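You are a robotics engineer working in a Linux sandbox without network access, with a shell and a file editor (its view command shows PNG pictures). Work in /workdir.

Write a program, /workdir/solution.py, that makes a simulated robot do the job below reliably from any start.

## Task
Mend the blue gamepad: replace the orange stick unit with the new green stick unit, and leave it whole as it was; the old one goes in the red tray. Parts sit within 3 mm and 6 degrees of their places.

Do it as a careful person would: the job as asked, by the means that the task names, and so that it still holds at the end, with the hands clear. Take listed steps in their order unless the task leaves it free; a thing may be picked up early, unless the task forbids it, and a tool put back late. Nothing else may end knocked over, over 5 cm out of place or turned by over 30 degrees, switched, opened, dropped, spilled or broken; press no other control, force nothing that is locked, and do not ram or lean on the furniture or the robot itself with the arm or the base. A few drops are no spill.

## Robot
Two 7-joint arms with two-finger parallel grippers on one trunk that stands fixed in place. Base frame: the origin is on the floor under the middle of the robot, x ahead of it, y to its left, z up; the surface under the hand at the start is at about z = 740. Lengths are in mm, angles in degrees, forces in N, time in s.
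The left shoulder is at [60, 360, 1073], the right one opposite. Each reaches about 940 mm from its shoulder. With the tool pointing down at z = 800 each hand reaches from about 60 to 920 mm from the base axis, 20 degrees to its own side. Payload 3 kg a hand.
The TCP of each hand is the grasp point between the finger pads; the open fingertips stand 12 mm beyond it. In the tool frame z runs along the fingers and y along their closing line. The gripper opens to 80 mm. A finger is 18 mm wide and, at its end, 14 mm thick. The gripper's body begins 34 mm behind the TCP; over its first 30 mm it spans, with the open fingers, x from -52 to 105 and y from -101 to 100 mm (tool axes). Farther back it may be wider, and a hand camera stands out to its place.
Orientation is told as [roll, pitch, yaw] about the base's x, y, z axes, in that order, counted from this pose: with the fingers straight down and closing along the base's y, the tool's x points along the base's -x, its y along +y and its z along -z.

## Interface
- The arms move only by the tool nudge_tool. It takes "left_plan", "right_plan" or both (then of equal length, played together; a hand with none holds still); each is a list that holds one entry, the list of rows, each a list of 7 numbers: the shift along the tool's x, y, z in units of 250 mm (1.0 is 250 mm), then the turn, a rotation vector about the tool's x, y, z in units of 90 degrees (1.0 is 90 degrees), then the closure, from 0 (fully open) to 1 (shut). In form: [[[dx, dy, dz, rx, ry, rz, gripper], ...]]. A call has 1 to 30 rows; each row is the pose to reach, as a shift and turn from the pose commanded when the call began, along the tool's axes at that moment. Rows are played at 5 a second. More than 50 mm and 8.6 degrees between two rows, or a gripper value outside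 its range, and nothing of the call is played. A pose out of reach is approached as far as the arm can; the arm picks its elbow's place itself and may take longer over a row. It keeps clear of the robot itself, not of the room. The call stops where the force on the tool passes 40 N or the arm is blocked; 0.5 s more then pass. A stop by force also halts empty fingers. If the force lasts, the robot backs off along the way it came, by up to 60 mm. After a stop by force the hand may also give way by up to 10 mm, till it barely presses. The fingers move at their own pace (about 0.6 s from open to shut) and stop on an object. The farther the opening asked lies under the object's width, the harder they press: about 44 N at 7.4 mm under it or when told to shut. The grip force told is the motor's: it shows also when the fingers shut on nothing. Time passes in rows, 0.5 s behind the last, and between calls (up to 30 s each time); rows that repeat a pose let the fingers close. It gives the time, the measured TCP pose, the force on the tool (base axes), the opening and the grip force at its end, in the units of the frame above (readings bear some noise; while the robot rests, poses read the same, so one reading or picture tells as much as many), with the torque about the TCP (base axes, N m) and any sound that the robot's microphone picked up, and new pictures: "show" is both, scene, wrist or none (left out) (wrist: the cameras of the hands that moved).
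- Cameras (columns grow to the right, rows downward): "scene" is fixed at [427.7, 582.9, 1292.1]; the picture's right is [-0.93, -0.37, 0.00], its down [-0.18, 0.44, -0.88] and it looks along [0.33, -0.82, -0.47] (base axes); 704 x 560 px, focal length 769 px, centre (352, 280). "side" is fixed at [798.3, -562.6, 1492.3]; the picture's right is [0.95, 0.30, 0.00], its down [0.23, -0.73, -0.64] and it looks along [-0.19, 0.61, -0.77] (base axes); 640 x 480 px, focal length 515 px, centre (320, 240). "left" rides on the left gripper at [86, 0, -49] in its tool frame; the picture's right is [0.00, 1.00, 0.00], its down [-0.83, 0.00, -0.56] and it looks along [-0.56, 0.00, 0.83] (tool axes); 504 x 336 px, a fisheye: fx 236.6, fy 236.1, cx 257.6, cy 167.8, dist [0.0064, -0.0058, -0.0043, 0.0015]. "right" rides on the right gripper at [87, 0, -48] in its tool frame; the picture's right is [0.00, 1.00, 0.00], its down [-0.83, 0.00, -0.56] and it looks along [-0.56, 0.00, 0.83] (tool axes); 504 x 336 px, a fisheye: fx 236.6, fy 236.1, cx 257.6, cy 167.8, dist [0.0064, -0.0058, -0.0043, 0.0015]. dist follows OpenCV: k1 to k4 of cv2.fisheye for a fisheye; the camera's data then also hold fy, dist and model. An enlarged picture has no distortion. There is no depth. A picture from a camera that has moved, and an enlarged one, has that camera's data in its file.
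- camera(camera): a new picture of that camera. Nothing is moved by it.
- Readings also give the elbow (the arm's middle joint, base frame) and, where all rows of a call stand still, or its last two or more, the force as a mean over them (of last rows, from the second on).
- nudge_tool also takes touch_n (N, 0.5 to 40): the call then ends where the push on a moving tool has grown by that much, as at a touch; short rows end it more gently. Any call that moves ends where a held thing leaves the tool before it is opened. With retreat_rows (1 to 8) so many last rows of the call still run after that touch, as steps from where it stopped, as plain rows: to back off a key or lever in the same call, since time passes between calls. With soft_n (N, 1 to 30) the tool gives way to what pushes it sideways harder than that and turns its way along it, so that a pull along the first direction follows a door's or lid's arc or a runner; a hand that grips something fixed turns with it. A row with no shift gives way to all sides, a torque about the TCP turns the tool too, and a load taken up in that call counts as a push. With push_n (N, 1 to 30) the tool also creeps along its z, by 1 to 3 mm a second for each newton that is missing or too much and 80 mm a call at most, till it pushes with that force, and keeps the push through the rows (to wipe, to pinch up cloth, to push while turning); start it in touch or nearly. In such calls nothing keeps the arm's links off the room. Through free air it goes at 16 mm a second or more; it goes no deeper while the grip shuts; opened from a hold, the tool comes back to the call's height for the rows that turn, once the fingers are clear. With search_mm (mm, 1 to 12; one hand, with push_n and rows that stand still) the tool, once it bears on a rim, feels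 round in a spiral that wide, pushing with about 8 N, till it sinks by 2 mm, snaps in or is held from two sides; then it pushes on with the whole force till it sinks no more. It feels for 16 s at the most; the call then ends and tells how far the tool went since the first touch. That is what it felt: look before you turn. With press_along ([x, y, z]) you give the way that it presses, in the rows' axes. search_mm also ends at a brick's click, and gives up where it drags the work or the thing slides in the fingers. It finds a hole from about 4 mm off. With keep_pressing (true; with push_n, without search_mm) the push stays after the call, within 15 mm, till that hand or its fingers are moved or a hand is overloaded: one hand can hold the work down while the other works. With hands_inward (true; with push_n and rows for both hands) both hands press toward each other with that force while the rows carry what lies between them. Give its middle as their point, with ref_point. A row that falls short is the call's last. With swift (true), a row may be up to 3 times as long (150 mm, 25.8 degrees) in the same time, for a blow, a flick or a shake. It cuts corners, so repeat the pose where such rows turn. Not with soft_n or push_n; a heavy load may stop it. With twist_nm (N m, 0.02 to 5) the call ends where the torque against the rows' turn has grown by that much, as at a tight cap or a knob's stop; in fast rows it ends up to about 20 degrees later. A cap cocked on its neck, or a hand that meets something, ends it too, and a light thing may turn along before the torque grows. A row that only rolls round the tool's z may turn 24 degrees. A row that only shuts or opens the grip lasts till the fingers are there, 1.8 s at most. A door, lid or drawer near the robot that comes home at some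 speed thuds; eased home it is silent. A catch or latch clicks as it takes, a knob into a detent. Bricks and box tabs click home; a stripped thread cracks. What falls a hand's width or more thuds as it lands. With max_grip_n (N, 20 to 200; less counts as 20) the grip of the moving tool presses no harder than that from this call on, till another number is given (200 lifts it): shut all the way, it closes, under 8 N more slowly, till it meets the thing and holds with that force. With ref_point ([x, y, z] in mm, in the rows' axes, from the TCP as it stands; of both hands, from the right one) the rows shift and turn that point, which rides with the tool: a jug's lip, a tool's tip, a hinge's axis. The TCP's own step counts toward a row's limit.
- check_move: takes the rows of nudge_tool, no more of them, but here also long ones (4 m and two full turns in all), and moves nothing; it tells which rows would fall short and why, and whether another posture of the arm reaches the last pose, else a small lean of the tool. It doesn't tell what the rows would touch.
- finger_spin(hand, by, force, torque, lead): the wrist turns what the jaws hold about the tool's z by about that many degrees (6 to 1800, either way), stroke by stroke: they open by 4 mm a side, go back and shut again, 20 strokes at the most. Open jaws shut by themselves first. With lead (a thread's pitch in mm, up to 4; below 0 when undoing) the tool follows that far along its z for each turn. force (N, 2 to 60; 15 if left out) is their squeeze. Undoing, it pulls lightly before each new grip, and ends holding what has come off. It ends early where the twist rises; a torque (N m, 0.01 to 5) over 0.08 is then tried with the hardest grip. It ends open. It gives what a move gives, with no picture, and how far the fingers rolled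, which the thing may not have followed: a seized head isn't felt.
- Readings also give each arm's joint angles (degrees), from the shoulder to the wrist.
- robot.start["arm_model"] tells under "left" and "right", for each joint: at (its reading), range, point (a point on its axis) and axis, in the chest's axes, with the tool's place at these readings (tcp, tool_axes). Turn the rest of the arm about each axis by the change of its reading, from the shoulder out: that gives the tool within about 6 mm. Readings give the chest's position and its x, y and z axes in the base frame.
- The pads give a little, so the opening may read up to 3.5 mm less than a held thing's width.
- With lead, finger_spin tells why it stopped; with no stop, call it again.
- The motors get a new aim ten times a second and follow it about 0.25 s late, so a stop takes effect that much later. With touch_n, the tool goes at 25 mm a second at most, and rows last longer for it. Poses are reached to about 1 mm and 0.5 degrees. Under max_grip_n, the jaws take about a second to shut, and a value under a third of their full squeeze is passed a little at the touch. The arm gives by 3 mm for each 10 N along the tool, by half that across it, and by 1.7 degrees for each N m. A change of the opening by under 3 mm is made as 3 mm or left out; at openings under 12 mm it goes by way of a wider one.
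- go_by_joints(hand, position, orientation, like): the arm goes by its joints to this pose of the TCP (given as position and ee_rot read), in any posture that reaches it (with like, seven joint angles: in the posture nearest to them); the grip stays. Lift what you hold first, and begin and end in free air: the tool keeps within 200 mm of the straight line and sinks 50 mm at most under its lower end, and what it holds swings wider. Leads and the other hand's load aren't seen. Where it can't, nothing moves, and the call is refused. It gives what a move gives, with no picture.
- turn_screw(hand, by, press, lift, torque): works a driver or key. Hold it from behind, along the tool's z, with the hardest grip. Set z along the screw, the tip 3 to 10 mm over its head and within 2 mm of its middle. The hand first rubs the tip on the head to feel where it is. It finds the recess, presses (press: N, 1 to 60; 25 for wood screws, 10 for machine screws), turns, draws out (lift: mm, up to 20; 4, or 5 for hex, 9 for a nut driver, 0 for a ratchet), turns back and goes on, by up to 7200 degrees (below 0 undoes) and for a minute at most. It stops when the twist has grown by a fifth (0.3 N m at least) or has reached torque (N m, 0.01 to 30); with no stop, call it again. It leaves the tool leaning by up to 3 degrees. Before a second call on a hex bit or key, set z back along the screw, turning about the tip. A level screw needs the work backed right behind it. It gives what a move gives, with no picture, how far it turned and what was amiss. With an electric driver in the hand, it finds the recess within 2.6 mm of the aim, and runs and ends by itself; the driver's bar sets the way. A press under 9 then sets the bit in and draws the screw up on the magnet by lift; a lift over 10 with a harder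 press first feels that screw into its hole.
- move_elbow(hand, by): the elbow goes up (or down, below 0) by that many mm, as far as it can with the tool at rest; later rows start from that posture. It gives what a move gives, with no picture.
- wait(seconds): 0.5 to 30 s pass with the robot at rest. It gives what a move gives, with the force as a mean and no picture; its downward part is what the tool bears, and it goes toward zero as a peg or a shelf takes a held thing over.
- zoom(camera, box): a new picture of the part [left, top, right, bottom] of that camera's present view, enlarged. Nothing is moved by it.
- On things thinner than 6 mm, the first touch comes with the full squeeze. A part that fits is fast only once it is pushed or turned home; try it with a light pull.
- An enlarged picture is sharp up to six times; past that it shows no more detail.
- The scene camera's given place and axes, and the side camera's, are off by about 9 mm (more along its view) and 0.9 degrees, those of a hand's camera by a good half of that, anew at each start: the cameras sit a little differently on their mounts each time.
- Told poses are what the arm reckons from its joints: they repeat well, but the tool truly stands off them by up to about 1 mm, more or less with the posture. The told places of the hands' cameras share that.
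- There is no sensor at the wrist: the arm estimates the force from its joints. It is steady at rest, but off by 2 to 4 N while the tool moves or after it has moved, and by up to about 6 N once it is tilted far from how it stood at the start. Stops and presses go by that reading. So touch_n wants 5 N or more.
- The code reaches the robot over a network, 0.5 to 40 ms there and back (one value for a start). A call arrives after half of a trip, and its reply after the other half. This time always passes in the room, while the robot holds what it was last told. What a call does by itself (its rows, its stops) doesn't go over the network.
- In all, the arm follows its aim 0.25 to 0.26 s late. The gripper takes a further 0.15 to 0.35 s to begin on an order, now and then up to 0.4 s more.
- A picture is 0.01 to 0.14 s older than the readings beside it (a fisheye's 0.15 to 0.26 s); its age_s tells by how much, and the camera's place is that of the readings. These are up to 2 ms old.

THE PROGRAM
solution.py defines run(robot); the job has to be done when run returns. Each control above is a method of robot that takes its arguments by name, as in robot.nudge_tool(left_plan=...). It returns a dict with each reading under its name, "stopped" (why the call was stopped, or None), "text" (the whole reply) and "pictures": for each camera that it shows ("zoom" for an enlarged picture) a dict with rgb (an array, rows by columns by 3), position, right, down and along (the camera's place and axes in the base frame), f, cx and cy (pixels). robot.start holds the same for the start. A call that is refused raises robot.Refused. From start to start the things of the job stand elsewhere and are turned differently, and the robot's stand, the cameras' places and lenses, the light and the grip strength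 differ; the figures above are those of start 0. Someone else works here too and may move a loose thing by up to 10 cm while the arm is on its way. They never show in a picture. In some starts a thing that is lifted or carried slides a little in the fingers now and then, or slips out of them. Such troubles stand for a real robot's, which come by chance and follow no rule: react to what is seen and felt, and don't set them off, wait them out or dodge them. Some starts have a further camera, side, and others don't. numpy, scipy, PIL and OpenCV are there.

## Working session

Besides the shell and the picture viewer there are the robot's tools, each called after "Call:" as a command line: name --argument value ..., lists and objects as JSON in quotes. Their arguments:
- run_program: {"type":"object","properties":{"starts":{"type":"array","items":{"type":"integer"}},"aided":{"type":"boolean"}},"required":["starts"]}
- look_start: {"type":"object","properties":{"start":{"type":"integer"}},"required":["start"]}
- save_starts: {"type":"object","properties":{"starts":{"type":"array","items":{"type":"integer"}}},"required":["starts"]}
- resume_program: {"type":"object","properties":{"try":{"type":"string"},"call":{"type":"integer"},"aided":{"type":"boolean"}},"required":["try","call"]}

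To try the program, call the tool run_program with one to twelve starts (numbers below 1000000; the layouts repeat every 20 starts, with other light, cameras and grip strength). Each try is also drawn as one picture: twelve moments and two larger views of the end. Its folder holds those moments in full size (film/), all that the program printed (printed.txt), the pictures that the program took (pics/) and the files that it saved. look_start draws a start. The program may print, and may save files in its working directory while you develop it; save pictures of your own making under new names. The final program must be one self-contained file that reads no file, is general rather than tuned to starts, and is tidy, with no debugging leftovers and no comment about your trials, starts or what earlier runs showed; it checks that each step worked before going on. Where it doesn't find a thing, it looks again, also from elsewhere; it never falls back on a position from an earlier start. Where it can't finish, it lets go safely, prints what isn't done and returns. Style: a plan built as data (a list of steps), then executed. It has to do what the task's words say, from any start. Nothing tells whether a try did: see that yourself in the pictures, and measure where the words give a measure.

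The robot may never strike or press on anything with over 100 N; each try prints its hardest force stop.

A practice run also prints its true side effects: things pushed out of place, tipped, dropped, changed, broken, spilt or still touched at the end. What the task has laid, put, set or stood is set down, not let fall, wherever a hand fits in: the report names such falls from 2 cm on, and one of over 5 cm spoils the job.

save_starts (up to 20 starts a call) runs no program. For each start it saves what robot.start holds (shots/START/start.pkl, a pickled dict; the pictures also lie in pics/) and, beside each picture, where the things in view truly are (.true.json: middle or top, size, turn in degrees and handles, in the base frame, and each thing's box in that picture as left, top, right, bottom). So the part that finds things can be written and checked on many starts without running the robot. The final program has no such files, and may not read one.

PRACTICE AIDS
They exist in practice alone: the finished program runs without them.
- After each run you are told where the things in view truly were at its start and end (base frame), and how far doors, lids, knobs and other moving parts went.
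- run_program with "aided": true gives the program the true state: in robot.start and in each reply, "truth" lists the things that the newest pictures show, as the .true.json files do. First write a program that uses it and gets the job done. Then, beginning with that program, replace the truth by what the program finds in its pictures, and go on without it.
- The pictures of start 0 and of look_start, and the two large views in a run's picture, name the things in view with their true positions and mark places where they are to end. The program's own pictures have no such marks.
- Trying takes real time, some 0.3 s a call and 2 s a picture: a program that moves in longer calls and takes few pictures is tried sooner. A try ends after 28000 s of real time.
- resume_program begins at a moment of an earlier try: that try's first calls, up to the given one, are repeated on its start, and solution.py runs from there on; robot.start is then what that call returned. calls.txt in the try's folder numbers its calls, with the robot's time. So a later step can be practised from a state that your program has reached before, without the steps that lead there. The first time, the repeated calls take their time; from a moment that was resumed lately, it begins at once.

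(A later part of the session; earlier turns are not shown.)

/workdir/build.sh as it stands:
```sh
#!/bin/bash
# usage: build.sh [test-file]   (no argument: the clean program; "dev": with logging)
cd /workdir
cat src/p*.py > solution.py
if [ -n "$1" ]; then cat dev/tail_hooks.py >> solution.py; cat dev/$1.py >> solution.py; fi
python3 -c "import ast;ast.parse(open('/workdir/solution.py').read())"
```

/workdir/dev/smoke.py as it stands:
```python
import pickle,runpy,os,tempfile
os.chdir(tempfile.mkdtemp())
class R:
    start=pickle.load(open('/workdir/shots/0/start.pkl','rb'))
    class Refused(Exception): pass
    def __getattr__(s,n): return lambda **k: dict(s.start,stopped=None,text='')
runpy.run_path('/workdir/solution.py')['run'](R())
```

```bash
cd /workdir && sed -n 331,650p src/p6_job.py; cat dev/tail_hooks.py dev/none.py dev/drops.py
```

```text
    # ------------------------------------------------------------ choosing how to grip and to set down

    def cleared(self, pose, opening, bodies, most):
        """The pose, raised by up to `most` mm so that the hand touches nothing; None if that is too little."""
        lacking = -headway(pose @ hand_points(opening), bodies, 0.8).min()
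        return pose.shifted(max(lacking, 0) * UP) if lacking <= most else None

    def plan_grip(self, part):
        """The hand, the hold and the tool's pose for taking a part. One that lies askew is taken
        so that the wrist can swing it as near to upright as possible."""
        askew = part.pose.tilt > 6
        usual = (part.pose if part.period and part.pose.tilt < 40 else self.gamepad).yaw + part.yaw
        options = []
        for yaw in wrap(usual + np.arange(0, 360, 5)):
            for pitch in PITCHES if abs(yaw) < 100 else ():
                local = pointing(yaw, pitch).T @ part.pose.R
                lean = pitch_of(local[:, 2])
                for rank, hold in enumerate(part.holds):
                    skew = np.degrees(np.arccos(min(1, abs(local[1] @ hold.line))) if hold.line
                                      else np.arcsin(min(1, abs(local[1, 2]))))
                    cost = (3 * max(lean - PITCHES[-1], PITCHES[0] - lean, 0) + min(abs(lean), 60) + 0.3 * abs(pitch)
                            + 3 * skew + 40 * rank + 0.3 * abs(wrap(yaw - usual, part.period or 360)))
                    cost += 60 * sum(np.abs(axes - pointing(yaw, pitch)).max() < 0.3 for axes in part.failed_grips)
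                    if skew < 25:
                        options += [(cost + 45 * (hand is self.left), hand, hold, yaw, pitch) for hand in self.hands]
        if self.steadying:
            options = [(0, self.right, part.holds[0], usual, -15)]
        bodies = self.surroundings(part)
        for _, hand, hold, yaw, pitch in sorted(options, key=lambda option: option[0]):
            grip = Pose(part.pose @ [0, 0, hold.core * (askew or hold is not part.holds[0])], pointing(yaw, pitch))
            grip.p[2] = max(grip.p[2], (part.pose @ part.points)[:, 2].max() - 20)
            if np.linalg.norm(grip @ [0, 0, -210] - hand.shoulder) < 805:
                grip = self.cleared(grip, hold.gap, bodies, 13 if askew else 3)
                if grip and hand.reaches(grip):
                    return hand, hold, grip
        part.lose(part.pose.p)
        raise Trouble(f'the {part.name} lies where no hand can take it')

    def placements(self, hand, where):
        """Poses in which a hand can set its part down, the best first."""
        part = hand.load
        lean = pitch_of(part.held.R[:, 2])
        if where == 'board':
            places = [part.on(self.bare_place(part, berth)) for berth in (part.berth, *SPARE_BERTHS)]
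            pitches = {np.clip(lean, low, high) for low, high in zip(PITCHES[:3], PITCHES[::-1])}
        else:
            places = [self.gamepad @ part.home if where == 'home' else
                      part.on(upright([*self.tray.pose.p[:2], self.level + 4], self.gamepad.yaw))]
            pitches = [lean] if abs(lean) < 26 and part.hold is part.holds[0] else []
        twist = (Pose(R=pointing(0, lean)) @ part.held).yaw if part.period else -part.yaw
        step = part.period if part.period and where == 'home' else 15
        options = [(40 * rank + 4 * abs(lean - pitch) + 0.5 * abs(wrap(spin, 180)) + 0.1 * abs(yaw - part.yaw),
                    place, pointing(yaw, pitch))
                   for rank, place in enumerate(places) for pitch in pitches for spin in range(0, 360, step)
                   for yaw in [wrap(place.yaw - twist + spin)] if abs(yaw) < 105]
        bodies = self.surroundings()
        for _, place, axes in sorted(options, key=lambda option: option[0]):
            carried = Pose(R=axes) @ part.held
            shift = place @ part.centre - carried @ part.centre
            shift[2] = place.p[2] - part.height - (carried @ part.points)[:, 2].min()
            goal = Pose(shift, axes)
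            cleared = self.cleared(goal, part.hold.gap, bodies, 6 if where == 'board' else 2.5)
            if cleared and hand.reaches(cleared):
                yield cleared if where == 'board' else goal

    def placement(self, hand, where):
        goal = next(self.placements(hand, where), None)
        if not goal:
            raise Trouble(f'the {hand.load.name} cannot be set down as it is held')
        return goal

    # ------------------------------------------------------------ handling

    def steady_gamepad(self):
        """The left hand presses the gamepad down on the bare shell beside the cover."""
        hand = self.left
        self.visit_gamepad()
        self.withdraw(self.right)
        hand.set_jaws(0)
        axes = pointing(self.gamepad.yaw + 90, 60)
        touch = Pose(self.gamepad @ [-18, 49, 26] - 12 * axes[:, 2] + 9 * axes[:, 0], axes)
        self.go(hand, touch.shifted([0, 60, 120]))
        self.steadying = True
        hand.move(touch.shifted(8 * UP))
        hand.move(touch.shifted(-3 * UP), pace=3, touch_n=5)
        hand.move(hand.aim, dwell=8, push_n=24, keep_pressing=True, press_along=list(axes.T @ -UP))
        if abs(hand.pose.p[2] - touch.p[2]) > 5:
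            self.surveyed = False
            raise Trouble('the left hand does not rest on the gamepad')

    def free_gamepad(self):
        if self.steadying:
            self.steadying = False
            self.left.rise(28, pace=8)
            self.left.move(self.left.aim.shifted([0, 60, 100]))
            self.withdraw(self.left)

    def line_up(self, part):
        """Brings a hand over a part and measures it from there; gives the grip to take it with."""
        hand, hold, grip = self.plan_grip(part)
        for _ in range(3):
            top = (part.pose @ part.points)[:, 2].max()
            pitch = pitch_of(grip.R[2])
            hover = Pose([*grip.p[:2], top + 24], grip.R @ turn([0, np.clip(pitch, -15, 15) - pitch, 0]))
            self.go(self.call(hand), hover, exactly=False)
            hand.set_jaws(hold.gap)
            if part.seat:
                self.see_gamepad(hand)
            elif not self.see_part(hand, part):
                part.lose(part.pose.p)
                raise Trouble(f'the {part.name} is no longer where it was')
            looker, (hand, hold, grip) = hand, self.plan_grip(part)
            if hand is looker and np.linalg.norm((grip.p - hover.p)[:2]) < 4:
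                break
        return self.call(hand), hold, grip

    def take(self, part):
        if part.seat and isinstance(part, Cover):
            self.steady_gamepad()
        hand, hold, grip = self.line_up(part)
        hand.set_jaws(hold.gap)
        self.go(hand, Pose([*grip.p[:2], (part.pose @ part.points)[:, 2].max() + 19], grip.R))
        hand.move(grip, pace=6, touch_n=8)
        part.failed_grips += [grip.R] * (not part.seat)
        if np.linalg.norm(hand.pose.p - grip.p) > 2.5:
            part.lose(part.pose.p)
            raise Trouble(f'the fingers met something on the way to the {part.name}')
        hand.set_jaws(hold.shut, max_grip_n=45)
        if not hand.grips or abs(hand.opening - hold.width) > 3:
            hand.set_jaws(hold.gap)
            part.lose(part.pose.p)
            raise Trouble(f'the fingers did not shut on the {part.name}')
        hand.load, part.hold, part.held = part, hold, squared(hand.pose.inverse() @ part.pose, hold.line)
        mounted, part.failed_grips = part.seat, []
        part.lose(part.pose.p)
        for height, pace in ((12, 3), (36, 12))[:2 if mounted else 1]:
            if not any(hand.grips and hand.move(grip.shifted(height * UP), pace) for _ in range(2)):
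                hand.set_jaws(hold.gap)
                raise Trouble(f'the {part.name} did not come up with the hand')
        self.free_gamepad()
        self.see_load(hand)
        return hand

    def put(self, hand, where):
        part = hand.load
        lift = {'home': part.lift, 'tray': 24, 'board': 12}[where]
        hover = self.placement(hand, where).shifted(lift * UP)
        if where == 'home':
            self.go(hand, hover.shifted(-1.75 * part.lift * hover.R[:, 0] + 30 * UP), exactly=False)
            self.see_gamepad(hand)
            hover = self.placement(hand, where).shifted(lift * UP)
        self.go(hand, hover)
        if where == 'tray' and not self.see_tray(hand, hand.pose @ part.held @ part.centre):
            self.surveyed = False
            raise Trouble('the tray is not where it was')
        self.see_load(hand)
        goal = self.placement(hand, where)
        self.go(hand, goal.shifted((lift - 3) * UP))
        hand.move(goal.shifted(-1.5 * UP), pace=4, touch_n=7)
        allowed = goal.p[2] + (part.proud if where == 'home' else 12)
        for feeling in ({}, {'search_mm': 2}) if where == 'home' else ():
            if hand.grips and hand.pose.p[2] > allowed:
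                hand.push(12, **feeling)
        if not hand.grips or hand.pose.p[2] > allowed:
            if hand.grips and where != 'home':
                self.surveyed = False
            raise Trouble(f'the {part.name} did not go down into its place')
        self.release(hand, goal @ part.held)
        if where == 'home':
            self.seat(hand, part)

    def release(self, hand, place):
        """Lets go of the part at a place and sees that it stays there."""
        part = hand.load
        hand.set_jaws(part.hold.gap)
        hand.rise((place @ part.points)[:, 2].max() + 24 - hand.aim.p[2])
        hand.load, part.pose = None, upright(place.p, place.yaw)
        if place.tilt < 20 and self.see_part(hand, part):
            return
        part.lose(place.p)
        hand.set_jaws(part.hold.shut)
        if hand.grips:
            hand.load = part
            raise Trouble(f'the {part.name} clings to a finger')

    def seat(self, hand, part):
        """Presses on top of a part on the gamepad with the shut fingers, and checks how it sits."""
        home = self.gamepad @ part.home
        if part.pose and part.press and part.lies_at(home, 7, 10):
            top = Pose(home @ [0, 0, part.top + 12], hand.aim.R @ turn([0, -pitch_of(hand.aim.R[2]), 0]))
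            hand.set_jaws(0)
            self.go(hand, top.shifted(12 * UP))
            hand.move(top.shifted(-3 * UP), pace=3, touch_n=6)
            if isinstance(part, Cover):
                for force in (part.press, 30, 30):
                    if not hand.snapped:
                        hand.push(force, soft_n=1.5)
            else:
                hand.push(part.press)
            hand.move(top.shifted(16 * UP), pace=15)
            hand.set_jaws(60)
            part.pose = home
            if not self.see_part(hand, part):
                part.pose = None
        if not (part.pose and part.lies_at(home, 2.2, 5)):
            part.lose(home.p)
            raise Trouble(f'the {part.name} is not seen in its place')
        part.seat = part.home
        if isinstance(part, Cover) and not hand.snapped:
            raise Trouble('the cover has not snapped in')

    def bring(self, name, where):
        """Takes a part to its place: on the 'board', in the 'tray' or 'home' on the gamepad.
        A part that is not held fit for that place is first stood on the board."""
        part = self.parts[name]
        for _ in range(5):
            hand = next((hand for hand in self.hands if hand.load is part), None)
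            if not hand:
                if not part.pose:
                    self.search(part)
                if where == 'tray' and self.tray.reaches(part.pose @ part.centre, -12):
                    return
                hand = self.take(part)
                hand.snapped = False
            stop = where if next(self.placements(hand, where), None) else 'board'
            self.put(hand, stop)
            if stop == where and part.pose:
                return
        raise Trouble(f'the {name} did not stay upright')

    def check(self, name, where):
        """Looks whether a part is still in its place, and brings it back if it is not."""
        part = self.parts[name]
        if where == 'tray' and part.pose and not self.see_from_above(part):
            part.lose(part.pose.p)
        if where == 'tray' or not (part.seat and self.see_home(part)):
            self.bring(name, where)

    def clear_hands(self):
        for hand in self.hands:
            self.withdraw(hand)

    # ------------------------------------------------------------ when a step has failed

    def recover(self):
        """Notes what has slipped away, and lifts the hands off the work."""
        self.free_gamepad()
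        for hand in self.hands:
            hand.read(self.robot.wait(seconds=0.5))
            if hand.load and not hand.grips:
                hand.load.lose(hand.pose.p)
                hand.load = None
            if hand.pose.p[2] < self.level + 90:
                hand.rise(hand.load.lift if hand.load else 40, pace=8)

    def give_up(self):
        """Sets down whatever is held and takes the hands away."""
        quietly = suppress(Trouble, self.robot.Refused)
        with quietly:
            self.recover()
        for hand in self.hands:
            if hand.load:
                with quietly:
                    self.put(hand, 'board')
            if hand.load and hand.grips:
                hand.move(Pose([*hand.aim.p[:2], self.level], hand.aim.R), pace=5, touch_n=6)
                hand.set_jaws(hand.load.hold.gap)
                hand.rise(50)
            hand.load = None
            with quietly:
                self.withdraw(hand)


PLAN = [
    ('stand the green unit ready', 'bring', 'new unit', 'board'),
    ('take off the right thumb grip', 'bring', 'right thumb grip', 'board'),
    ('take off the left thumb grip', 'bring', 'left thumb grip', 'board'),
    ('take off the cover', 'bring', 'cover', 'board'),
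    ('find the orange unit', 'tell_units_apart'),
    ('put the orange unit in the tray', 'bring', 'old unit', 'tray'),
    ('fit the green unit', 'bring', 'new unit', 'home'),
    ('check the other unit', 'check', 'sound unit', 'home'),
    ('snap the cover on', 'bring', 'cover', 'home'),
    ('put on the left thumb grip', 'bring', 'left thumb grip', 'home'),
    ('put on the right thumb grip', 'bring', 'right thumb grip', 'home'),
    ('check the left thumb grip', 'check', 'left thumb grip', 'home'),
    ('check the tray', 'check', 'old unit', 'tray'),
    ('take the hands away', 'clear_hands'),
]
ATTEMPTS = 8
PATIENCE = 3000     # seconds after which a failed step is no longer tried again


def accomplish(job, action, *arguments):
    """Carries out one step of the plan, anew after each mishap; tells whether it is done."""
    for attempt in range(ATTEMPTS):
        try:
            if attempt:
                job.recover()
            if not job.surveyed:
                job.survey()
            getattr(job, action)(*arguments)
            return True
        except (Trouble, job.robot.Refused) as trouble:
            print(f'Hitch: {trouble}')
        if max(hand.reply['time_s'] for hand in job.hands) > PATIENCE:
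            break
    return False


def run(robot):
    job = Job(robot)
    for number, (_, *step) in enumerate(PLAN):
        if not accomplish(job, *step):
            job.give_up()
            print('Not done:', '; '.join(words for words, *_ in PLAN[number:]))
            return
    print('The gamepad is mended.')


# ======================= dev hooks
import pickle as _pk, time as _time, traceback as _tb, sys as _sys
np.set_printoptions(suppress=True, precision=1, linewidth=200)
_LOG=open('log.txt','w',buffering=1); _N=[0]; _SPY=[None]; _JOB=[None]
def log(*a): _LOG.write(' '.join(map(str,a))+'\n')
def _tag():
    f=_sys._getframe(2); names=[]
    while f:
        if isinstance(f.f_locals.get('self'),Job) and not f.f_code.co_name.startswith('_'):
            p=f.f_locals.get('part'); names.append(f.f_code.co_name+(':'+p.name.replace(' ','_') if isinstance(p,Part) and not names else ''))
        f=f.f_back
    return '<'.join(names[:2])
def _pp(p): return f"{p.p.round(1)} y{p.yaw:.1f} t{p.tilt:.1f}"
def _tr(point,r=45):
    out=[]
    for t in (_SPY[0].truth or []):
        if 'centre' in t and any(w in t['name'] for w in ('stick','thumb','gamepad')) and 'leaflet' not in t['name'] and np.linalg.norm(np.array(t['centre'])-point)<r:
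            out.append(f"{t['name'].split()[0]}{[int(c) for c in t['centre']]}y{t['yaw']:.0f}t{t['tilt']}")
    return ' '.join(out).replace(', ',',')
_view=Hand.view
def _v(self,picture):
    v=_view(self,picture)
    if picture is not self.camera.wide:
        _N[0]+=1; v.n=_N[0]; d=dict(picture); j=_JOB[0]; tag=_tag()
        P=lambda p:None if p is None else (p.p,p.R)
        d.update(tool=P(self.pose),opening=self.opening,side=self.side,mount=P(self.camera.pose),gains=self.camera.gains,tag=tag,truth=_SPY[0].truth,
                 gamepad=P(j.gamepad),board=j.board and j.board.points,tray=j.tray and j.tray.points,level=j.level,load=self.load and self.load.name,parts={n:dict(pose=P(p.pose),seat=P(p.seat),held=P(p.held),home=P(p.home),last=p.last) for n,p in j.parts.items()})
        d['jpg']=cv2.imencode('.png',np.asarray(d.pop('rgb')))[1]
        _pk.dump(d,open(f'v{_N[0]:03d}.pkl','wb')); log('  view',_N[0],self.side,tag)
    return v
Hand.view=_v
_bf=best_fit
def best_fit(views,*a,**k):
    t=_time.process_time(); b=_bf(views,*a,**k); p=b.placed(views[0])
    if _sys._getframe(1).f_code.co_name=='identify': return b
    log(f"     fit {b.match:.2f}/{b.seen}",_pp(p),('held '+str(b.pose.p.round(1))+str(turn_vector(b.pose.R@DOWNWARD).round(0))) if b.held else '',_tr(p.p,25),f'{_time.process_time()-t:.1f}s')
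    return b
_fit=fit
def fit(sights,others=(),slack=0.0,camera=None):
    o=_fit(sights,others,slack,camera)
    if not slack and _sys._getframe(1).f_code.co_name!='best_fit':
        log('     fit',' | '.join(f"{b.match:.2f}/{b.seen} "+('' if b.held else _pp(b.pose)) for _,b in sights))
    return o
_move=Hand.follow
def _m(self,way,*a,**k):
    ok=_move(self,way,*a,**k); r=self.reply; goal=way[-1]
    extra=[l.replace('the force on the tool changed by as much as was asked','touch').split('; the commanded pose now')[0] for l in r['text'].split('\n') if l.strip() and not l.startswith(('left_','right_','time_s','chest')) and 'joints allow' not in l]
    log(f"#{_SPY[0].n} t{r['time_s']:.0f}",self.side[0],len(way),goal.p.round(1),f'y{Pose(R=goal.R@DOWNWARD).yaw:.0f}p{pitch_of(goal.R[2]):.0f}','err',(self.pose.p-goal.p).round(1),f"{np.linalg.norm(turn_vector(self.pose.R@goal.R.T)):.1f}",'F',self.force.round(0).astype(int),'E',np.round(r[self.side+'_elbow']).astype(int),'o',self.opening,'g',r[self.side+'_finger_force'],' '.join(f'{x}={y}' for x,y in k.items() if x not in('dwell','pace','press_along')),extra or '')
    return ok
Hand.follow=_m
class _Spy:
    def __init__(s,robot): s._r=robot; s.start=robot.start; s.Refused=robot.Refused; s.n=0; s.truth=robot.start.get('truth')
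    def __getattr__(s,name):
        f=getattr(s._r,name)
        def g(**k):
            r=f(**k); s.n+=1
            if r.get('pictures') and 'truth' in r: s.truth=r['truth']
            return r
        return g
_init=Job.__init__
def _i(self,robot): _init(self,robot); _JOB[0]=self
Job.__init__=_i
_ident=Job.identify
def _id(self,views,part,point,tilts):
    _pk.dump(dict(n=[v.n for v in views],part=part.name,point=point,tilts=tilts),open(f'i{views[0].n:03d}.pkl','wb'))
    t=_time.process_time(); b=_ident(self,views,part,point,tilts); c=b.pose@part.centre
    log(f"     ident {b.match:.2f}/{b.seen}",c.round(1),f'y{b.pose.yaw:.0f} t{b.pose.tilt:.0f}',_tr(c,25),f'{_time.process_time()-t:.1f}s'); return b
Job.identify=_id
_bring=Job.bring
def _b(self,*a): log('=====',*a); return _bring(self,*a)
Job.bring=_b
def _ti(self,*a): Exception.__init__(self,*a); log('!!!!!',*a)
Trouble.__init__=_ti
_run=run
_print=print
def print(*a):
    log('PRINT',*a)
    if str(a[0]).startswith(('Not','The','Trace')): _print(*a)
def run(robot):
    _SPY[0]=_Spy(robot)
    try: _run(_SPY[0])
    except Exception: log(_tb.format_exc()); _print(_tb.format_exc().strip().split('\n')[-1][:200])
_T0=_time.time(); _lo=Job.lookouts
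def _l(self,about):
    for x in _lo(self,about):
        if _time.time()-_T0>2100: raise RuntimeError('dev time guard')
        yield x
Job.lookouts=_l


import random as _rnd
_DP=dict(p=0.3,done=set(),rng=None,only=None)
_f1=Hand.follow
def _fd(self,way,*a,**k):
    if _DP['rng'] is None: _DP['rng']=_rnd.Random(int(abs(self.robot.start['right_position'][0]*1000))+SEED)
    r=_DP['rng']; part=self.load
    if part and self.grips and len(way)>=3 and not k and self.aim.p[2]>0 and (part.name,_STEP[0]) not in _DP['done'] and _tag().startswith(('go','take')) and (ONLY is None or ONLY in part.name) and r.random()<PROB:
        _DP['done'].add((part.name,_STEP[0]))
        n=r.randrange(1,min(len(way),26)); rows=self.plan(way[:n+1]+[way[n]]); key=self.side+'_plan'
        for row in rows[key][0][max(n-2,0):]: row[6]=max(0,1-(part.hold.width+7)/80)
        self.read(self.robot.nudge_tool(**rows)); self.aim=self.pose
        self.read(self.robot.wait(seconds=0.6))
        self.read(self.robot.nudge_tool(**self.plan([self.aim]*4))); self.aim=self.pose
        log('@@@@@ drop',part.name,'at',self.pose.p.round(0),'open',self.opening)
        self.reply['stopped']='slipped'; return False
    return _f1(self,way,*a,**k)
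Hand.follow=_fd
_STEP=[None]; _b1=Job.bring
def _b2(self,*a): _STEP[0]=a; return _b1(self,*a)
Job.bring=_b2
SEED=3; PROB=0.22; ONLY=None
```

```bash
cd /workdir && ./build.sh && python3 dev/smoke.py 2>&1 | tail -5; awk 'length>120' solution.py | wc -l; ./build.sh none; cat dev/sumlog.py; ls; ls runs 2>/dev/null | tail -5
```

```text
Hitch: the left hand did not get where it was sent
Hitch: the left hand did not get where it was sent
Hitch: the left hand did not get where it was sent
Hitch: the left hand did not get where it was sent
Not done: stand the green unit ready; take off the right thumb grip; take off the left thumb grip; take off the cover; find the orange unit; put the orange unit in the tray; fit the green unit; check the other unit; snap the cover on; put on the left thumb grip; put on the right thumb grip; check the left thumb grip; check the tray; take the hands away
0
import sys,glob,re
for d in sorted(glob.glob(f'/workdir/runs/{int(sys.argv[1]):03d}_*')):
    if len(sys.argv)>2 and not any(d.endswith('start'+a) for a in sys.argv[2:]): continue
    print('##',d.split('/')[-1]); step=''; L=open(d+'/log.txt').read().split('\n'); view=''; last=None; cnt=0
    for i,l in enumerate(L):
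        if l.startswith('====='): step=l[6:]
        if l.startswith('  view'): view=l.split()[1]
        if l.startswith(('!!!!!','@@@@@','Traceback','PRINT Not','PRINT The')):
            m=f' [{step}] v{view} {l[6:90]}'
            if m!=last: print(m)
            last=m
    E=[(l.split()[2],int(m.group(1))) for l in L for m in [re.search(r' E \[ *-?\d+ +(-?\d+)',l)] if m]
    if E: print(' elbow y',min(e for s,e in E),max(e for s,e in E),'leant' if any('leant' in l for l in L) else '')
build.sh
dev
old
pics
runs
shots
solution.py
src
start0
summ.py
036_start16
036_start17
036_start19
036_start21
036_start23
```

Call:
run_program --starts '[50,51,52,53,54,55,56,57,58,59]'

```text
start 50: the program ran to its end; ended at 393 s after 345 calls; force stops 0; side effects: none; picture: runs/037_start50/film.png
truly, at the start (base frame, mm): green stick unit middle [839.0, 188.0, 759.0], turned -17.0 degrees; black thumb grip middle [676.0, 18.0, 787.0], turned -90.0 degrees; black thumb grip middle [676.0, -17.0, 787.0], turned -90.0 degrees; stick cover middle [679.0, 0.0, 771.0], turned -90.0 degrees; mend tray top [760.0, -195.0, 750.0], turned -90.0 degrees; blue gamepad middle [672.0, 0.0, 760.0], turned -90.0 degrees; red tray middle [760.0, -195.0, 757.0], turned -90.0 degrees; brown work board middle [700.0, 0.0, 762.0], turned -90.0 degrees; blue patch lead middle [654.0, -528.0, 742.0]; blue jack plug middle [788.0, -426.0, 746.0], turned -90.0 degrees; yellow patch lead middle [679.0, -528.0, 742.0]; white patch lead middle [704.0, -528.0, 742.0]; red patch lead middle [731.0, -528.0, 742.0]; yellow jack plug middle [816.0, -444.0, 746.0], turned -90.0 degrees; green patch lead middle [758.0, -528.0, 742.0]; white jack plug middle [844.0, -462.0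, 746.0], turned -90.0 degrees
truly, at the end (base frame, mm): green stick unit middle [676.0, 18.0, 772.0], turned -90.0 degrees; black thumb grip middle [676.0, 17.0, 787.0], turned -90.0 degrees; black thumb grip middle [676.0, -18.0, 787.0], turned -90.0 degrees; stick cover middle [679.0, 0.0, 771.0], turned -90.0 degrees; orange stick unit middle [757.0, -192.0, 765.0], turned -90.0 degrees; mend tray top [760.0, -195.0, 750.0], turned -90.0 degrees; yellow cloth middle [649.0, 552.0, 763.0], its own corners [[647.0, 558.0, 741.0], [619.0, 457.0, 741.0], [631.0, 527.0, 800.0], [670.0, 670.0, 741.0]], 22% lying open; blue patch lead middle [654.0, -528.0, 742.0]; yellow patch lead middle [679.0, -528.0, 742.0]; white patch lead middle [704.0, -528.0, 742.0]; red patch lead middle [731.0, -528.0, 742.0]; green patch lead middle [758.0, -528.0, 742.0]; blue jack plug middle [788.0, -426.0, 746.0], turned -90.0 degrees; yellow jack plug middle [816.0, -444.0, 746.0], turned -90.0 degrees; red tray middle [760.0, -195.0, 757.0], turned -90.0 degrees; white jack plug middle [844.0, -462.0, 746.0], turned -90.0 degrees
The gamepad is mended.

start 51: the program ran to its end; ended at 393 s after 379 calls; force stops 0; side effects: none; picture: runs/037_start51/film.png
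truly, at the start (base frame, mm): green stick unit middle [727.0, 182.0, 761.0], turned -130.0 degrees; black thumb grip middle [676.0, 68.0, 787.0], turned -90.0 degrees; black thumb grip middle [676.0, 33.0, 787.0], turned -90.0 degrees; stick cover middle [679.0, 50.0, 771.0], turned -90.0 degrees; mend tray top [760.0, -145.0, 750.0], turned -90.0 degrees; red tray middle [760.0, -145.0, 757.0], turned -90.0 degrees; blue patch lead middle [654.0, -478.0, 742.0]; blue jack plug middle [788.0, -376.0, 746.0], turned -90.0 degrees; yellow cloth middle [649.0, 602.0, 763.0], its own corners [[647.0, 608.0, 741.0], [619.0, 507.0, 741.0], [631.0, 577.0, 800.0], [670.0, 720.0, 741.0]], 22% lying open; blue gamepad middle [672.0, 50.0, 760.0], turned -90.0 degrees; yellow patch lead middle [679.0, -478.0, 742.0]; white patch lead middle [704.0, -478.0, 742.0]; red patch lead middle [731.0, -478.0, 742.0]; yellow jack plug middle [816.0, -394.0, 746.0], turned -90.0 degrees; brown work board middle [700.0, 50.0, 762.0], turned -90.0 degrees; green patch lead middle [758.0, -478.0, 742.0]
truly, at the end (base frame, mm): green stick unit middle [675.0, 67.0, 772.0], turned -90.0 degrees; black thumb grip middle [676.0, 67.0, 787.0], turned -90.0 degrees; black thumb grip middle [675.0, 32.0, 787.0], turned -90.0 degrees; stick cover middle [678.0, 50.0, 771.0], turned -90.0 degrees; orange stick unit middle [758.0, -144.0, 765.0], turned -90.0 degrees; mend tray top [760.0, -145.0, 750.0], turned -90.0 degrees; blue patch lead middle [654.0, -478.0, 742.0]; yellow patch lead middle [679.0, -478.0, 742.0]; yellow cloth middle [649.0, 602.0, 763.0], its own corners [[647.0, 608.0, 741.0], [619.0, 507.0, 741.0], [631.0, 577.0, 800.0], [670.0, 720.0, 741.0]], 22% lying open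; white patch lead middle [704.0, -478.0, 742.0]; red patch lead middle [731.0, -478.0, 742.0]; green patch lead middle [758.0, -478.0, 742.0]; blue jack plug middle [788.0, -376.0, 746.0], turned -90.0 degrees; yellow jack plug middle [816.0, -394.0, 746.0], turned -90.0 degrees; blue jack plug middle [788.0, -580.0, 746.0], turned -90.0 degrees; yellow jack plug middle [816.0, -562.0, 746.0], turned -90.0 degrees
The gamepad is mended.

start 52: the program ran to its end; ended at 379 s after 330 calls; force stops 0; side effects: none; picture: runs/037_start52/film.png
truly, at the start (base frame, mm): green stick unit middle [722.0, -137.0, 761.0], turned -173.0 degrees; black thumb grip middle [626.0, -82.0, 787.0], turned -90.0 degrees; black thumb grip middle [626.0, -117.0, 787.0], turned -90.0 degrees; stick cover middle [629.0, -100.0, 771.0], turned -90.0 degrees; mend tray top [710.0, -295.0, 750.0], turned -90.0 degrees; blue gamepad middle [622.0, -100.0, 760.0], turned -90.0 degrees; red tray middle [710.0, -295.0, 757.0], turned -90.0 degrees; brown work board middle [650.0, -100.0, 762.0], turned -90.0 degrees
truly, at the end (base frame, mm): green stick unit middle [625.0, -83.0, 772.0], turned -90.0 degrees; black thumb grip middle [625.0, -83.0, 787.0], turned -88.0 degrees; black thumb grip middle [626.0, -118.0, 787.0], turned -90.0 degrees; stick cover middle [629.0, -101.0, 771.0], turned -90.0 degrees; orange stick unit middle [708.0, -293.0, 765.0], turned -90.0 degrees; mend tray top [710.0, -295.0, 750.0], turned -90.0 degrees; yellow cloth middle [599.0, 451.0, 763.0], its own corners [[598.0, 458.0, 741.0], [569.0, 357.0, 741.0], [582.0, 427.0, 800.0], [620.0, 569.0, 741.0]], 22% lying open; blue patch lead middle [603.0, -628.0,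 742.0]; yellow patch lead middle [628.0, -628.0, 742.0]; red tray middle [710.0, -295.0, 757.0], turned -90.0 degrees; white patch lead middle [654.0, -628.0, 742.0]; blue jack plug middle [738.0, -526.0, 746.0], turned -90.0 degrees; red patch lead middle [681.0, -628.0, 742.0]; green patch lead middle [708.0, -628.0, 742.0]; yellow jack plug middle [766.0, -544.0, 746.0], turned -90.0 degrees; white jack plug middle [794.0, -562.0, 746.0], turned -90.0 degrees
The gamepad is mended.

start 53: the program ran to its end; ended at 369 s after 328 calls; force stops 0; side effects: none; picture: runs/037_start53/film.png
truly, at the start (base frame, mm): green stick unit middle [706.0, 32.0, 761.0], turned 74.0 degrees; black thumb grip middle [626.0, -32.0, 787.0], turned -90.0 degrees; black thumb grip middle [626.0, -67.0, 787.0], turned -90.0 degrees; stick cover middle [629.0, -50.0, 771.0], turned -90.0 degrees; mend tray top [710.0, -245.0, 750.0], turned -90.0 degrees; red tray middle [710.0, -245.0, 757.0], turned -90.0 degrees; blue gamepad middle [622.0, -50.0, 760.0], turned -90.0 degrees; brown work board middle [650.0, -50.0, 762.0], turned -90.0 degrees; blue jack plug middle [738.0, -476.0, 746.0], turned -90.0 degrees; yellow jack plug middle [766.0, -494.0, 746.0], turned -90.0 degrees; white jack plug middle [794.0, -512.0, 746.0], turned -90.0 degrees; yellow patch lead middle [628.0, -578.0, 742.0]; blue patch lead middle [603.0, -578.0, 742.0]; white patch lead middle [654.0, -578.0, 742.0]; blue gamepad leaflet middle [896.0, -31.0, 873.0], turned -90.0 degrees; red patch lead middle [681.0, -578.0, 742.0]
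truly, at the end (base frame, mm): green stick unit middle [625.0, -33.0, 772.0], turned 90.0 degrees; black thumb grip middle [625.0, -33.0, 787.0], turned -90.0 degrees; black thumb grip middle [626.0, -68.0, 787.0], turned -90.0 degrees; stick cover middle [629.0, -50.0, 771.0], turned -90.0 degrees; orange stick unit middle [707.0, -242.0, 765.0], turned -90.0 degrees; mend tray top [710.0, -245.0, 750.0], turned -90.0 degrees; yellow cloth middle [599.0, 501.0, 763.0], its own corners [[598.0, 508.0, 741.0], [569.0, 407.0, 741.0], [582.0, 477.0, 800.0], [620.0, 619.0, 741.0]], 22% lying open; blue patch lead middle [603.0, -578.0, 742.0]; yellow patch lead middle [628.0, -578.0, 742.0]; white patch lead middle [654.0, -578.0, 742.0]; red patch lead middle [681.0, -578.0, 742.0]; blue jack plug middle [738.0, -476.0, 746.0], turned -90.0 degrees; green patch lead middle [708.0, -578.0, 742.0]; red tray middle [710.0, -245.0, 757.0], turned -90.0 degrees; yellow jack plug middle [766.0, -494.0, 746.0], turned -90.0 degrees; white jack plug middle [794.0, -512.0, 746.0], turned -90.0 degrees
The gamepad is mended.

start 54: the program ran to its end; ended at 446 s after 395 calls; force stops 0; side effects: none; picture: runs/037_start54/film.png
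truly, at the start (base frame, mm): green stick unit middle [738.0, 61.0, 761.0], turned 27.0 degrees; black thumb grip middle [626.0, 68.0, 787.0], turned -90.0 degrees; black thumb grip middle [626.0, 33.0, 787.0], turned -90.0 degrees; stick cover middle [629.0, 50.0, 771.0], turned -90.0 degrees; mend tray top [710.0, -145.0, 750.0], turned -90.0 degrees; red tray middle [710.0, -145.0, 757.0], turned -90.0 degrees; blue gamepad middle [622.0, 50.0, 760.0], turned -90.0 degrees; brown work board middle [650.0, 50.0, 762.0], turned -90.0 degrees; yellow cloth middle [599.0, 601.0, 763.0], its own corners [[598.0, 608.0, 741.0], [569.0, 507.0, 741.0], [582.0, 577.0, 800.0], [620.0, 719.0, 741.0]], 22% lying open; blue jack plug middle [738.0, -376.0, 746.0], turned -90.0 degrees
truly, at the end (base frame, mm): green stick unit middle [625.0, 67.0, 772.0], turned 90.0 degrees; black thumb grip middle [625.0, 67.0, 787.0], turned -91.0 degrees; black thumb grip middle [626.0, 32.0, 787.0], turned -85.0 degrees; stick cover middle [629.0, 49.0, 771.0], turned -90.0 degrees; orange stick unit middle [707.0, -144.0, 765.0], turned -90.0 degrees; mend tray top [710.0, -145.0, 750.0], turned -90.0 degrees; blue patch lead middle [603.0, -478.0, 742.0]; yellow patch lead middle [628.0, -478.0, 742.0]; white patch lead middle [654.0, -478.0, 742.0]; yellow cloth middle [599.0, 601.0, 763.0], its own corners [[598.0, 608.0, 741.0], [569.0, 507.0, 741.0], [582.0, 577.0, 800.0], [620.0, 719.0, 741.0]], 22% lying open; red patch lead middle [681.0, -478.0, 742.0]; green patch lead middle [708.0, -478.0, 742.0]; blue jack plug middle [738.0, -376.0, 746.0], turned -90.0 degrees; yellow jack plug middle [766.0, -394.0, 746.0], turned -90.0 degrees; blue jack plug middle [738.0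, -580.0, 746.0], turned -90.0 degrees; yellow jack plug middle [766.0, -562.0, 746.0], turned -90.0 degrees
The gamepad is mended.

start 55: the program ran to its end; ended at 389 s after 343 calls; force stops 0; side effects: none; picture: runs/037_start55/film.png
truly, at the start (base frame, mm): green stick unit middle [793.0, 98.0, 758.0], turned -50.0 degrees; black thumb grip middle [626.0, 18.0, 787.0], turned -90.0 degrees; black thumb grip middle [626.0, -17.0, 787.0], turned -90.0 degrees; stick cover middle [629.0, 0.0, 771.0], turned -90.0 degrees; mend tray top [710.0, -195.0, 750.0], turned -90.0 degrees; blue gamepad middle [622.0, 0.0, 760.0], turned -90.0 degrees; brown work board middle [650.0, 0.0, 762.0], turned -90.0 degrees; red tray middle [710.0, -195.0, 757.0], turned -90.0 degrees; yellow cloth middle [599.0, 551.0, 763.0], its own corners [[598.0, 558.0, 741.0], [569.0, 457.0, 741.0], [582.0, 527.0, 800.0], [620.0, 669.0, 741.0]], 22% lying open; blue gamepad leaflet middle [920.0, 63.0, 873.0], turned -89.0 degrees; blue jack plug middle [738.0, -426.0, 746.0], turned -90.0 degrees
truly, at the end (base frame, mm): green stick unit middle [625.0, 17.0, 772.0], turned -90.0 degrees; black thumb grip middle [625.0, 17.0, 787.0], turned -89.0 degrees; black thumb grip middle [626.0, -17.0, 787.0], turned -95.0 degrees; stick cover middle [629.0, 0.0, 771.0], turned -90.0 degrees; orange stick unit middle [708.0, -193.0, 765.0], turned -90.0 degrees; mend tray top [710.0, -195.0, 750.0], turned -90.0 degrees; yellow cloth middle [599.0, 551.0, 763.0], its own corners [[598.0, 558.0, 741.0], [569.0, 457.0, 741.0], [582.0, 527.0, 800.0], [620.0, 669.0, 741.0]], 22% lying open; blue patch lead middle [603.0, -528.0, 742.0]; yellow patch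 lead middle [628.0, -528.0, 742.0]; white patch lead middle [654.0, -528.0, 742.0]; red patch lead middle [681.0, -528.0, 742.0]; green patch lead middle [708.0, -528.0, 742.0]; blue jack plug middle [738.0, -426.0, 746.0], turned -90.0 degrees; yellow jack plug middle [766.0, -444.0, 746.0], turned -90.0 degrees; white jack plug middle [794.0, -462.0, 746.0], turned -90.0 degrees; red tray middle [710.0, -195.0, 757.0], turned -90.0 degrees
The gamepad is mended.

start 56: the program ran to its end; ended at 295 s after 192 calls; force stops 0; side effects: none; picture: runs/037_start56/film.png
truly, at the start (base frame, mm): green stick unit middle [687.0, 158.0, 761.0], turned -64.0 degrees; black thumb grip middle [626.0, -32.0, 787.0], turned -90.0 degrees; black thumb grip middle [626.0, -67.0, 787.0], turned -90.0 degrees; stick cover middle [629.0, -50.0, 771.0], turned -90.0 degrees; mend tray top [710.0, -245.0, 750.0], turned -90.0 degrees; red tray middle [710.0, -245.0, 757.0], turned -90.0 degrees; blue gamepad middle [622.0, -50.0, 760.0], turned -90.0 degrees; brown work board middle [650.0, -50.0, 762.0], turned -90.0 degrees; blue jack plug middle [738.0, -476.0, 746.0], turned -90.0 degrees; yellow jack plug middle [766.0, -494.0, 746.0], turned -90.0 degrees; blue gamepad leaflet middle [912.0, -32.0, 873.0], turned -92.0 degrees; blue patch lead middle [604.0, -578.0, 742.0]; yellow patch lead middle [629.0, -578.0, 742.0]; white patch lead middle [654.0, -578.0, 742.0]
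truly, at the end (base frame, mm): green stick unit middle [637.0, 200.0, 761.0], turned -73.0 degrees; black thumb grip middle [626.0, -32.0, 787.0], turned -90.0 degrees; black thumb grip middle [626.0, -67.0, 787.0], turned -90.0 degrees; stick cover middle [629.0, -50.0, 771.0], turned -90.0 degrees; mend tray top [710.0, -245.0, 750.0], turned -90.0 degrees; yellow cloth middle [599.0, 502.0, 763.0], its own corners [[597.0, 508.0, 741.0], [569.0, 407.0, 741.0], [582.0, 477.0, 800.0], [620.0, 620.0, 741.0]], 22% lying open; blue patch lead middle [604.0, -578.0, 742.0]; yellow patch lead middle [629.0, -578.0, 742.0]; white patch lead middle [654.0, -578.0, 742.0]; red patch lead middle [681.0, -578.0, 742.0]; blue jack plug middle [738.0, -476.0, 746.0], turned -90.0 degrees; green patch lead middle [708.0, -578.0, 742.0]; red tray middle [710.0, -245.0, 757.0], turned -90.0 degrees; yellow jack plug middle [766.0, -494.0, 746.0], turned -90.0 degrees; white jack plug middle [795.0, -512.0, 746.0], turned -90.0 degrees; red jack plug middle [823.0, -530.0, 746.0], turned -90.0 degrees
Not done: stand the green unit ready; take off the right thumb grip; take off the left thumb grip; take off the cover; find the orange unit; put the orange unit in the tray; fit the green unit; check the other unit; snap the cover on; put on the left thumb grip; put on the right thumb grip; check the left thumb grip; check the tray; take the hands away

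start 57: the program ran to its end; ended at 372 s after 330 calls; force stops 0; side effects: none; picture: runs/037_start57/film.png
truly, at the start (base frame, mm): green stick unit middle [654.0, 181.0, 761.0], turned 15.0 degrees; black thumb grip middle [626.0, 18.0, 787.0], turned -90.0 degrees; black thumb grip middle [626.0, -17.0, 787.0], turned -90.0 degrees; stick cover middle [629.0, 0.0, 771.0], turned -90.0 degrees; mend tray top [710.0, -195.0, 750.0], turned -90.0 degrees; red tray middle [710.0, -195.0, 757.0], turned -90.0 degrees; blue jack plug middle [738.0, -426.0, 746.0], turned -90.0 degrees; yellow jack plug middle [766.0, -444.0, 746.0], turned -90.0 degrees; white jack plug middle [794.0, -462.0, 746.0], turned -90.0 degrees; yellow patch lead middle [628.0, -528.0, 742.0]; white patch lead middle [654.0, -528.0, 742.0]; blue patch lead middle [603.0, -528.0, 742.0]; red patch lead middle [681.0, -528.0, 742.0]; green patch lead middle [708.0, -528.0, 742.0]; blue gamepad middle [622.0, 0.0, 760.0], turned -90.0 degrees; red jack plug middle [823.0, -480.0, 746.0], turned -90.0 degrees
truly, at the end (base frame, mm): green stick unit middle [625.0, 17.0, 772.0], turned 90.0 degrees; black thumb grip middle [625.0, 17.0, 787.0], turned -88.0 degrees; black thumb grip middle [626.0, -19.0, 787.0], turned -84.0 degrees; stick cover middle [628.0, 0.0, 771.0], turned -90.0 degrees; orange stick unit middle [707.0, -193.0, 765.0], turned -90.0 degrees; mend tray top [710.0, -195.0, 750.0], turned -90.0 degrees; yellow cloth middle [599.0, 551.0, 763.0], its own corners [[598.0, 558.0, 741.0], [569.0, 457.0, 741.0], [582.0, 527.0, 800.0], [620.0, 669.0, 741.0]], 22% lying open; blue patch lead middle [603.0, -528.0, 742.0]; yellow patch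 lead middle [628.0, -528.0, 742.0]; white patch lead middle [654.0, -528.0, 742.0]; red patch lead middle [681.0, -528.0, 742.0]; green patch lead middle [708.0, -528.0, 742.0]; blue jack plug middle [738.0, -426.0, 746.0], turned -90.0 degrees; yellow jack plug middle [766.0, -444.0, 746.0], turned -90.0 degrees; white jack plug middle [794.0, -462.0, 746.0], turned -90.0 degrees; red tray middle [710.0, -195.0, 757.0], turned -90.0 degrees
The gamepad is mended.

start 58: the program ran to its end; ended at 364 s after 328 calls; force stops 0; side effects: none; picture: runs/037_start58/film.png
truly, at the start (base frame, mm): green stick unit middle [823.0, -67.0, 761.0], turned 78.0 degrees; black thumb grip middle [726.0, -32.0, 787.0], turned -90.0 degrees; black thumb grip middle [726.0, -67.0, 787.0], turned -90.0 degrees; stick cover middle [729.0, -50.0, 771.0], turned -90.0 degrees; mend tray top [810.0, -245.0, 750.0], turned -90.0 degrees; blue gamepad middle [722.0, -50.0, 760.0], turned -90.0 degrees; red tray middle [810.0, -245.0, 757.0], turned -90.0 degrees; brown work board middle [750.0, -50.0, 762.0], turned -90.0 degrees; blue patch lead middle [704.0, -578.0, 742.0]; yellow patch lead middle [729.0, -578.0, 742.0]; blue jack plug middle [838.0, -476.0, 746.0], turned -90.0 degrees; white patch lead middle [754.0, -578.0, 742.0]; red patch lead middle [781.0, -578.0, 742.0]; yellow jack plug middle [866.0, -494.0, 746.0], turned -90.0 degrees; green patch lead middle [808.0, -578.0, 742.0]
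truly, at the end (base frame, mm): green stick unit middle [726.0, -33.0, 772.0], turned 90.0 degrees; black thumb grip middle [726.0, -33.0, 787.0], turned -90.0 degrees; black thumb grip middle [726.0, -68.0, 787.0], turned -90.0 degrees; stick cover middle [729.0, -50.0, 771.0], turned -90.0 degrees; orange stick unit middle [806.0, -242.0, 765.0], turned -90.0 degrees; mend tray top [810.0, -245.0, 750.0], turned -90.0 degrees; yellow cloth middle [699.0, 502.0, 763.0], its own corners [[697.0, 508.0, 741.0], [669.0, 407.0, 741.0], [682.0, 477.0, 800.0], [720.0, 620.0, 741.0]], 22% lying open; blue patch lead middle [704.0, -578.0, 742.0]; yellow patch lead middle [729.0, -578.0, 742.0]; white patch lead middle [754.0, -578.0, 742.0]; red patch lead middle [781.0, -578.0, 742.0]; green patch lead middle [808.0, -578.0, 742.0]; blue jack plug middle [838.0, -476.0, 746.0], turned -90.0 degrees
The gamepad is mended.

start 59: the program ran to its end; ended at 363 s after 328 calls; force stops 0; side effects: none; picture: runs/037_start59/film.png
truly, at the start (base frame, mm): green stick unit middle [658.0, 155.0, 761.0], turned 120.0 degrees; black thumb grip middle [626.0, 18.0, 787.0], turned -90.0 degrees; black thumb grip middle [626.0, -17.0, 787.0], turned -90.0 degrees; stick cover middle [629.0, 0.0, 771.0], turned -90.0 degrees; mend tray top [710.0, -195.0, 750.0], turned -90.0 degrees; red tray middle [710.0, -195.0, 757.0], turned -90.0 degrees; blue gamepad middle [622.0, 0.0, 760.0], turned -90.0 degrees; brown work board middle [650.0, 0.0, 762.0], turned -90.0 degrees; blue gamepad leaflet middle [913.0, 21.0, 873.0], turned -92.0 degrees
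truly, at the end (base frame, mm): green stick unit middle [625.0, 17.0, 772.0], turned 90.0 degrees; black thumb grip middle [625.0, 16.0, 787.0], turned -90.0 degrees; black thumb grip middle [625.0, -19.0, 787.0], turned -89.0 degrees; stick cover middle [628.0, -1.0, 771.0], turned -90.0 degrees; orange stick unit middle [707.0, -192.0, 765.0], turned -90.0 degrees; mend tray top [710.0, -195.0, 750.0], turned -90.0 degrees; yellow cloth middle [599.0, 551.0, 763.0], its own corners [[598.0, 558.0, 741.0], [569.0, 457.0, 741.0], [582.0, 527.0, 800.0], [620.0, 669.0, 741.0]], 22% lying open; blue patch lead middle [603.0, -528.0, 742.0]; yellow patch lead middle [628.0, -528.0, 742.0]; white patch lead middle [654.0, -528.0, 742.0]; red patch lead middle [681.0, -528.0, 742.0]; green patch lead middle [708.0, -528.0, 742.0]; blue jack plug middle [738.0, -426.0, 746.0], turned -90.0 degrees; yellow jack plug middle [766.0, -444.0, 746.0], turned -90.0 degrees; white jack plug middle [794.0, -462.0, 746.0], turned -90.0 degrees; red tray middle [710.0, -195.0, 757.0], turned -90.0 degrees
The gamepad is mended.
```

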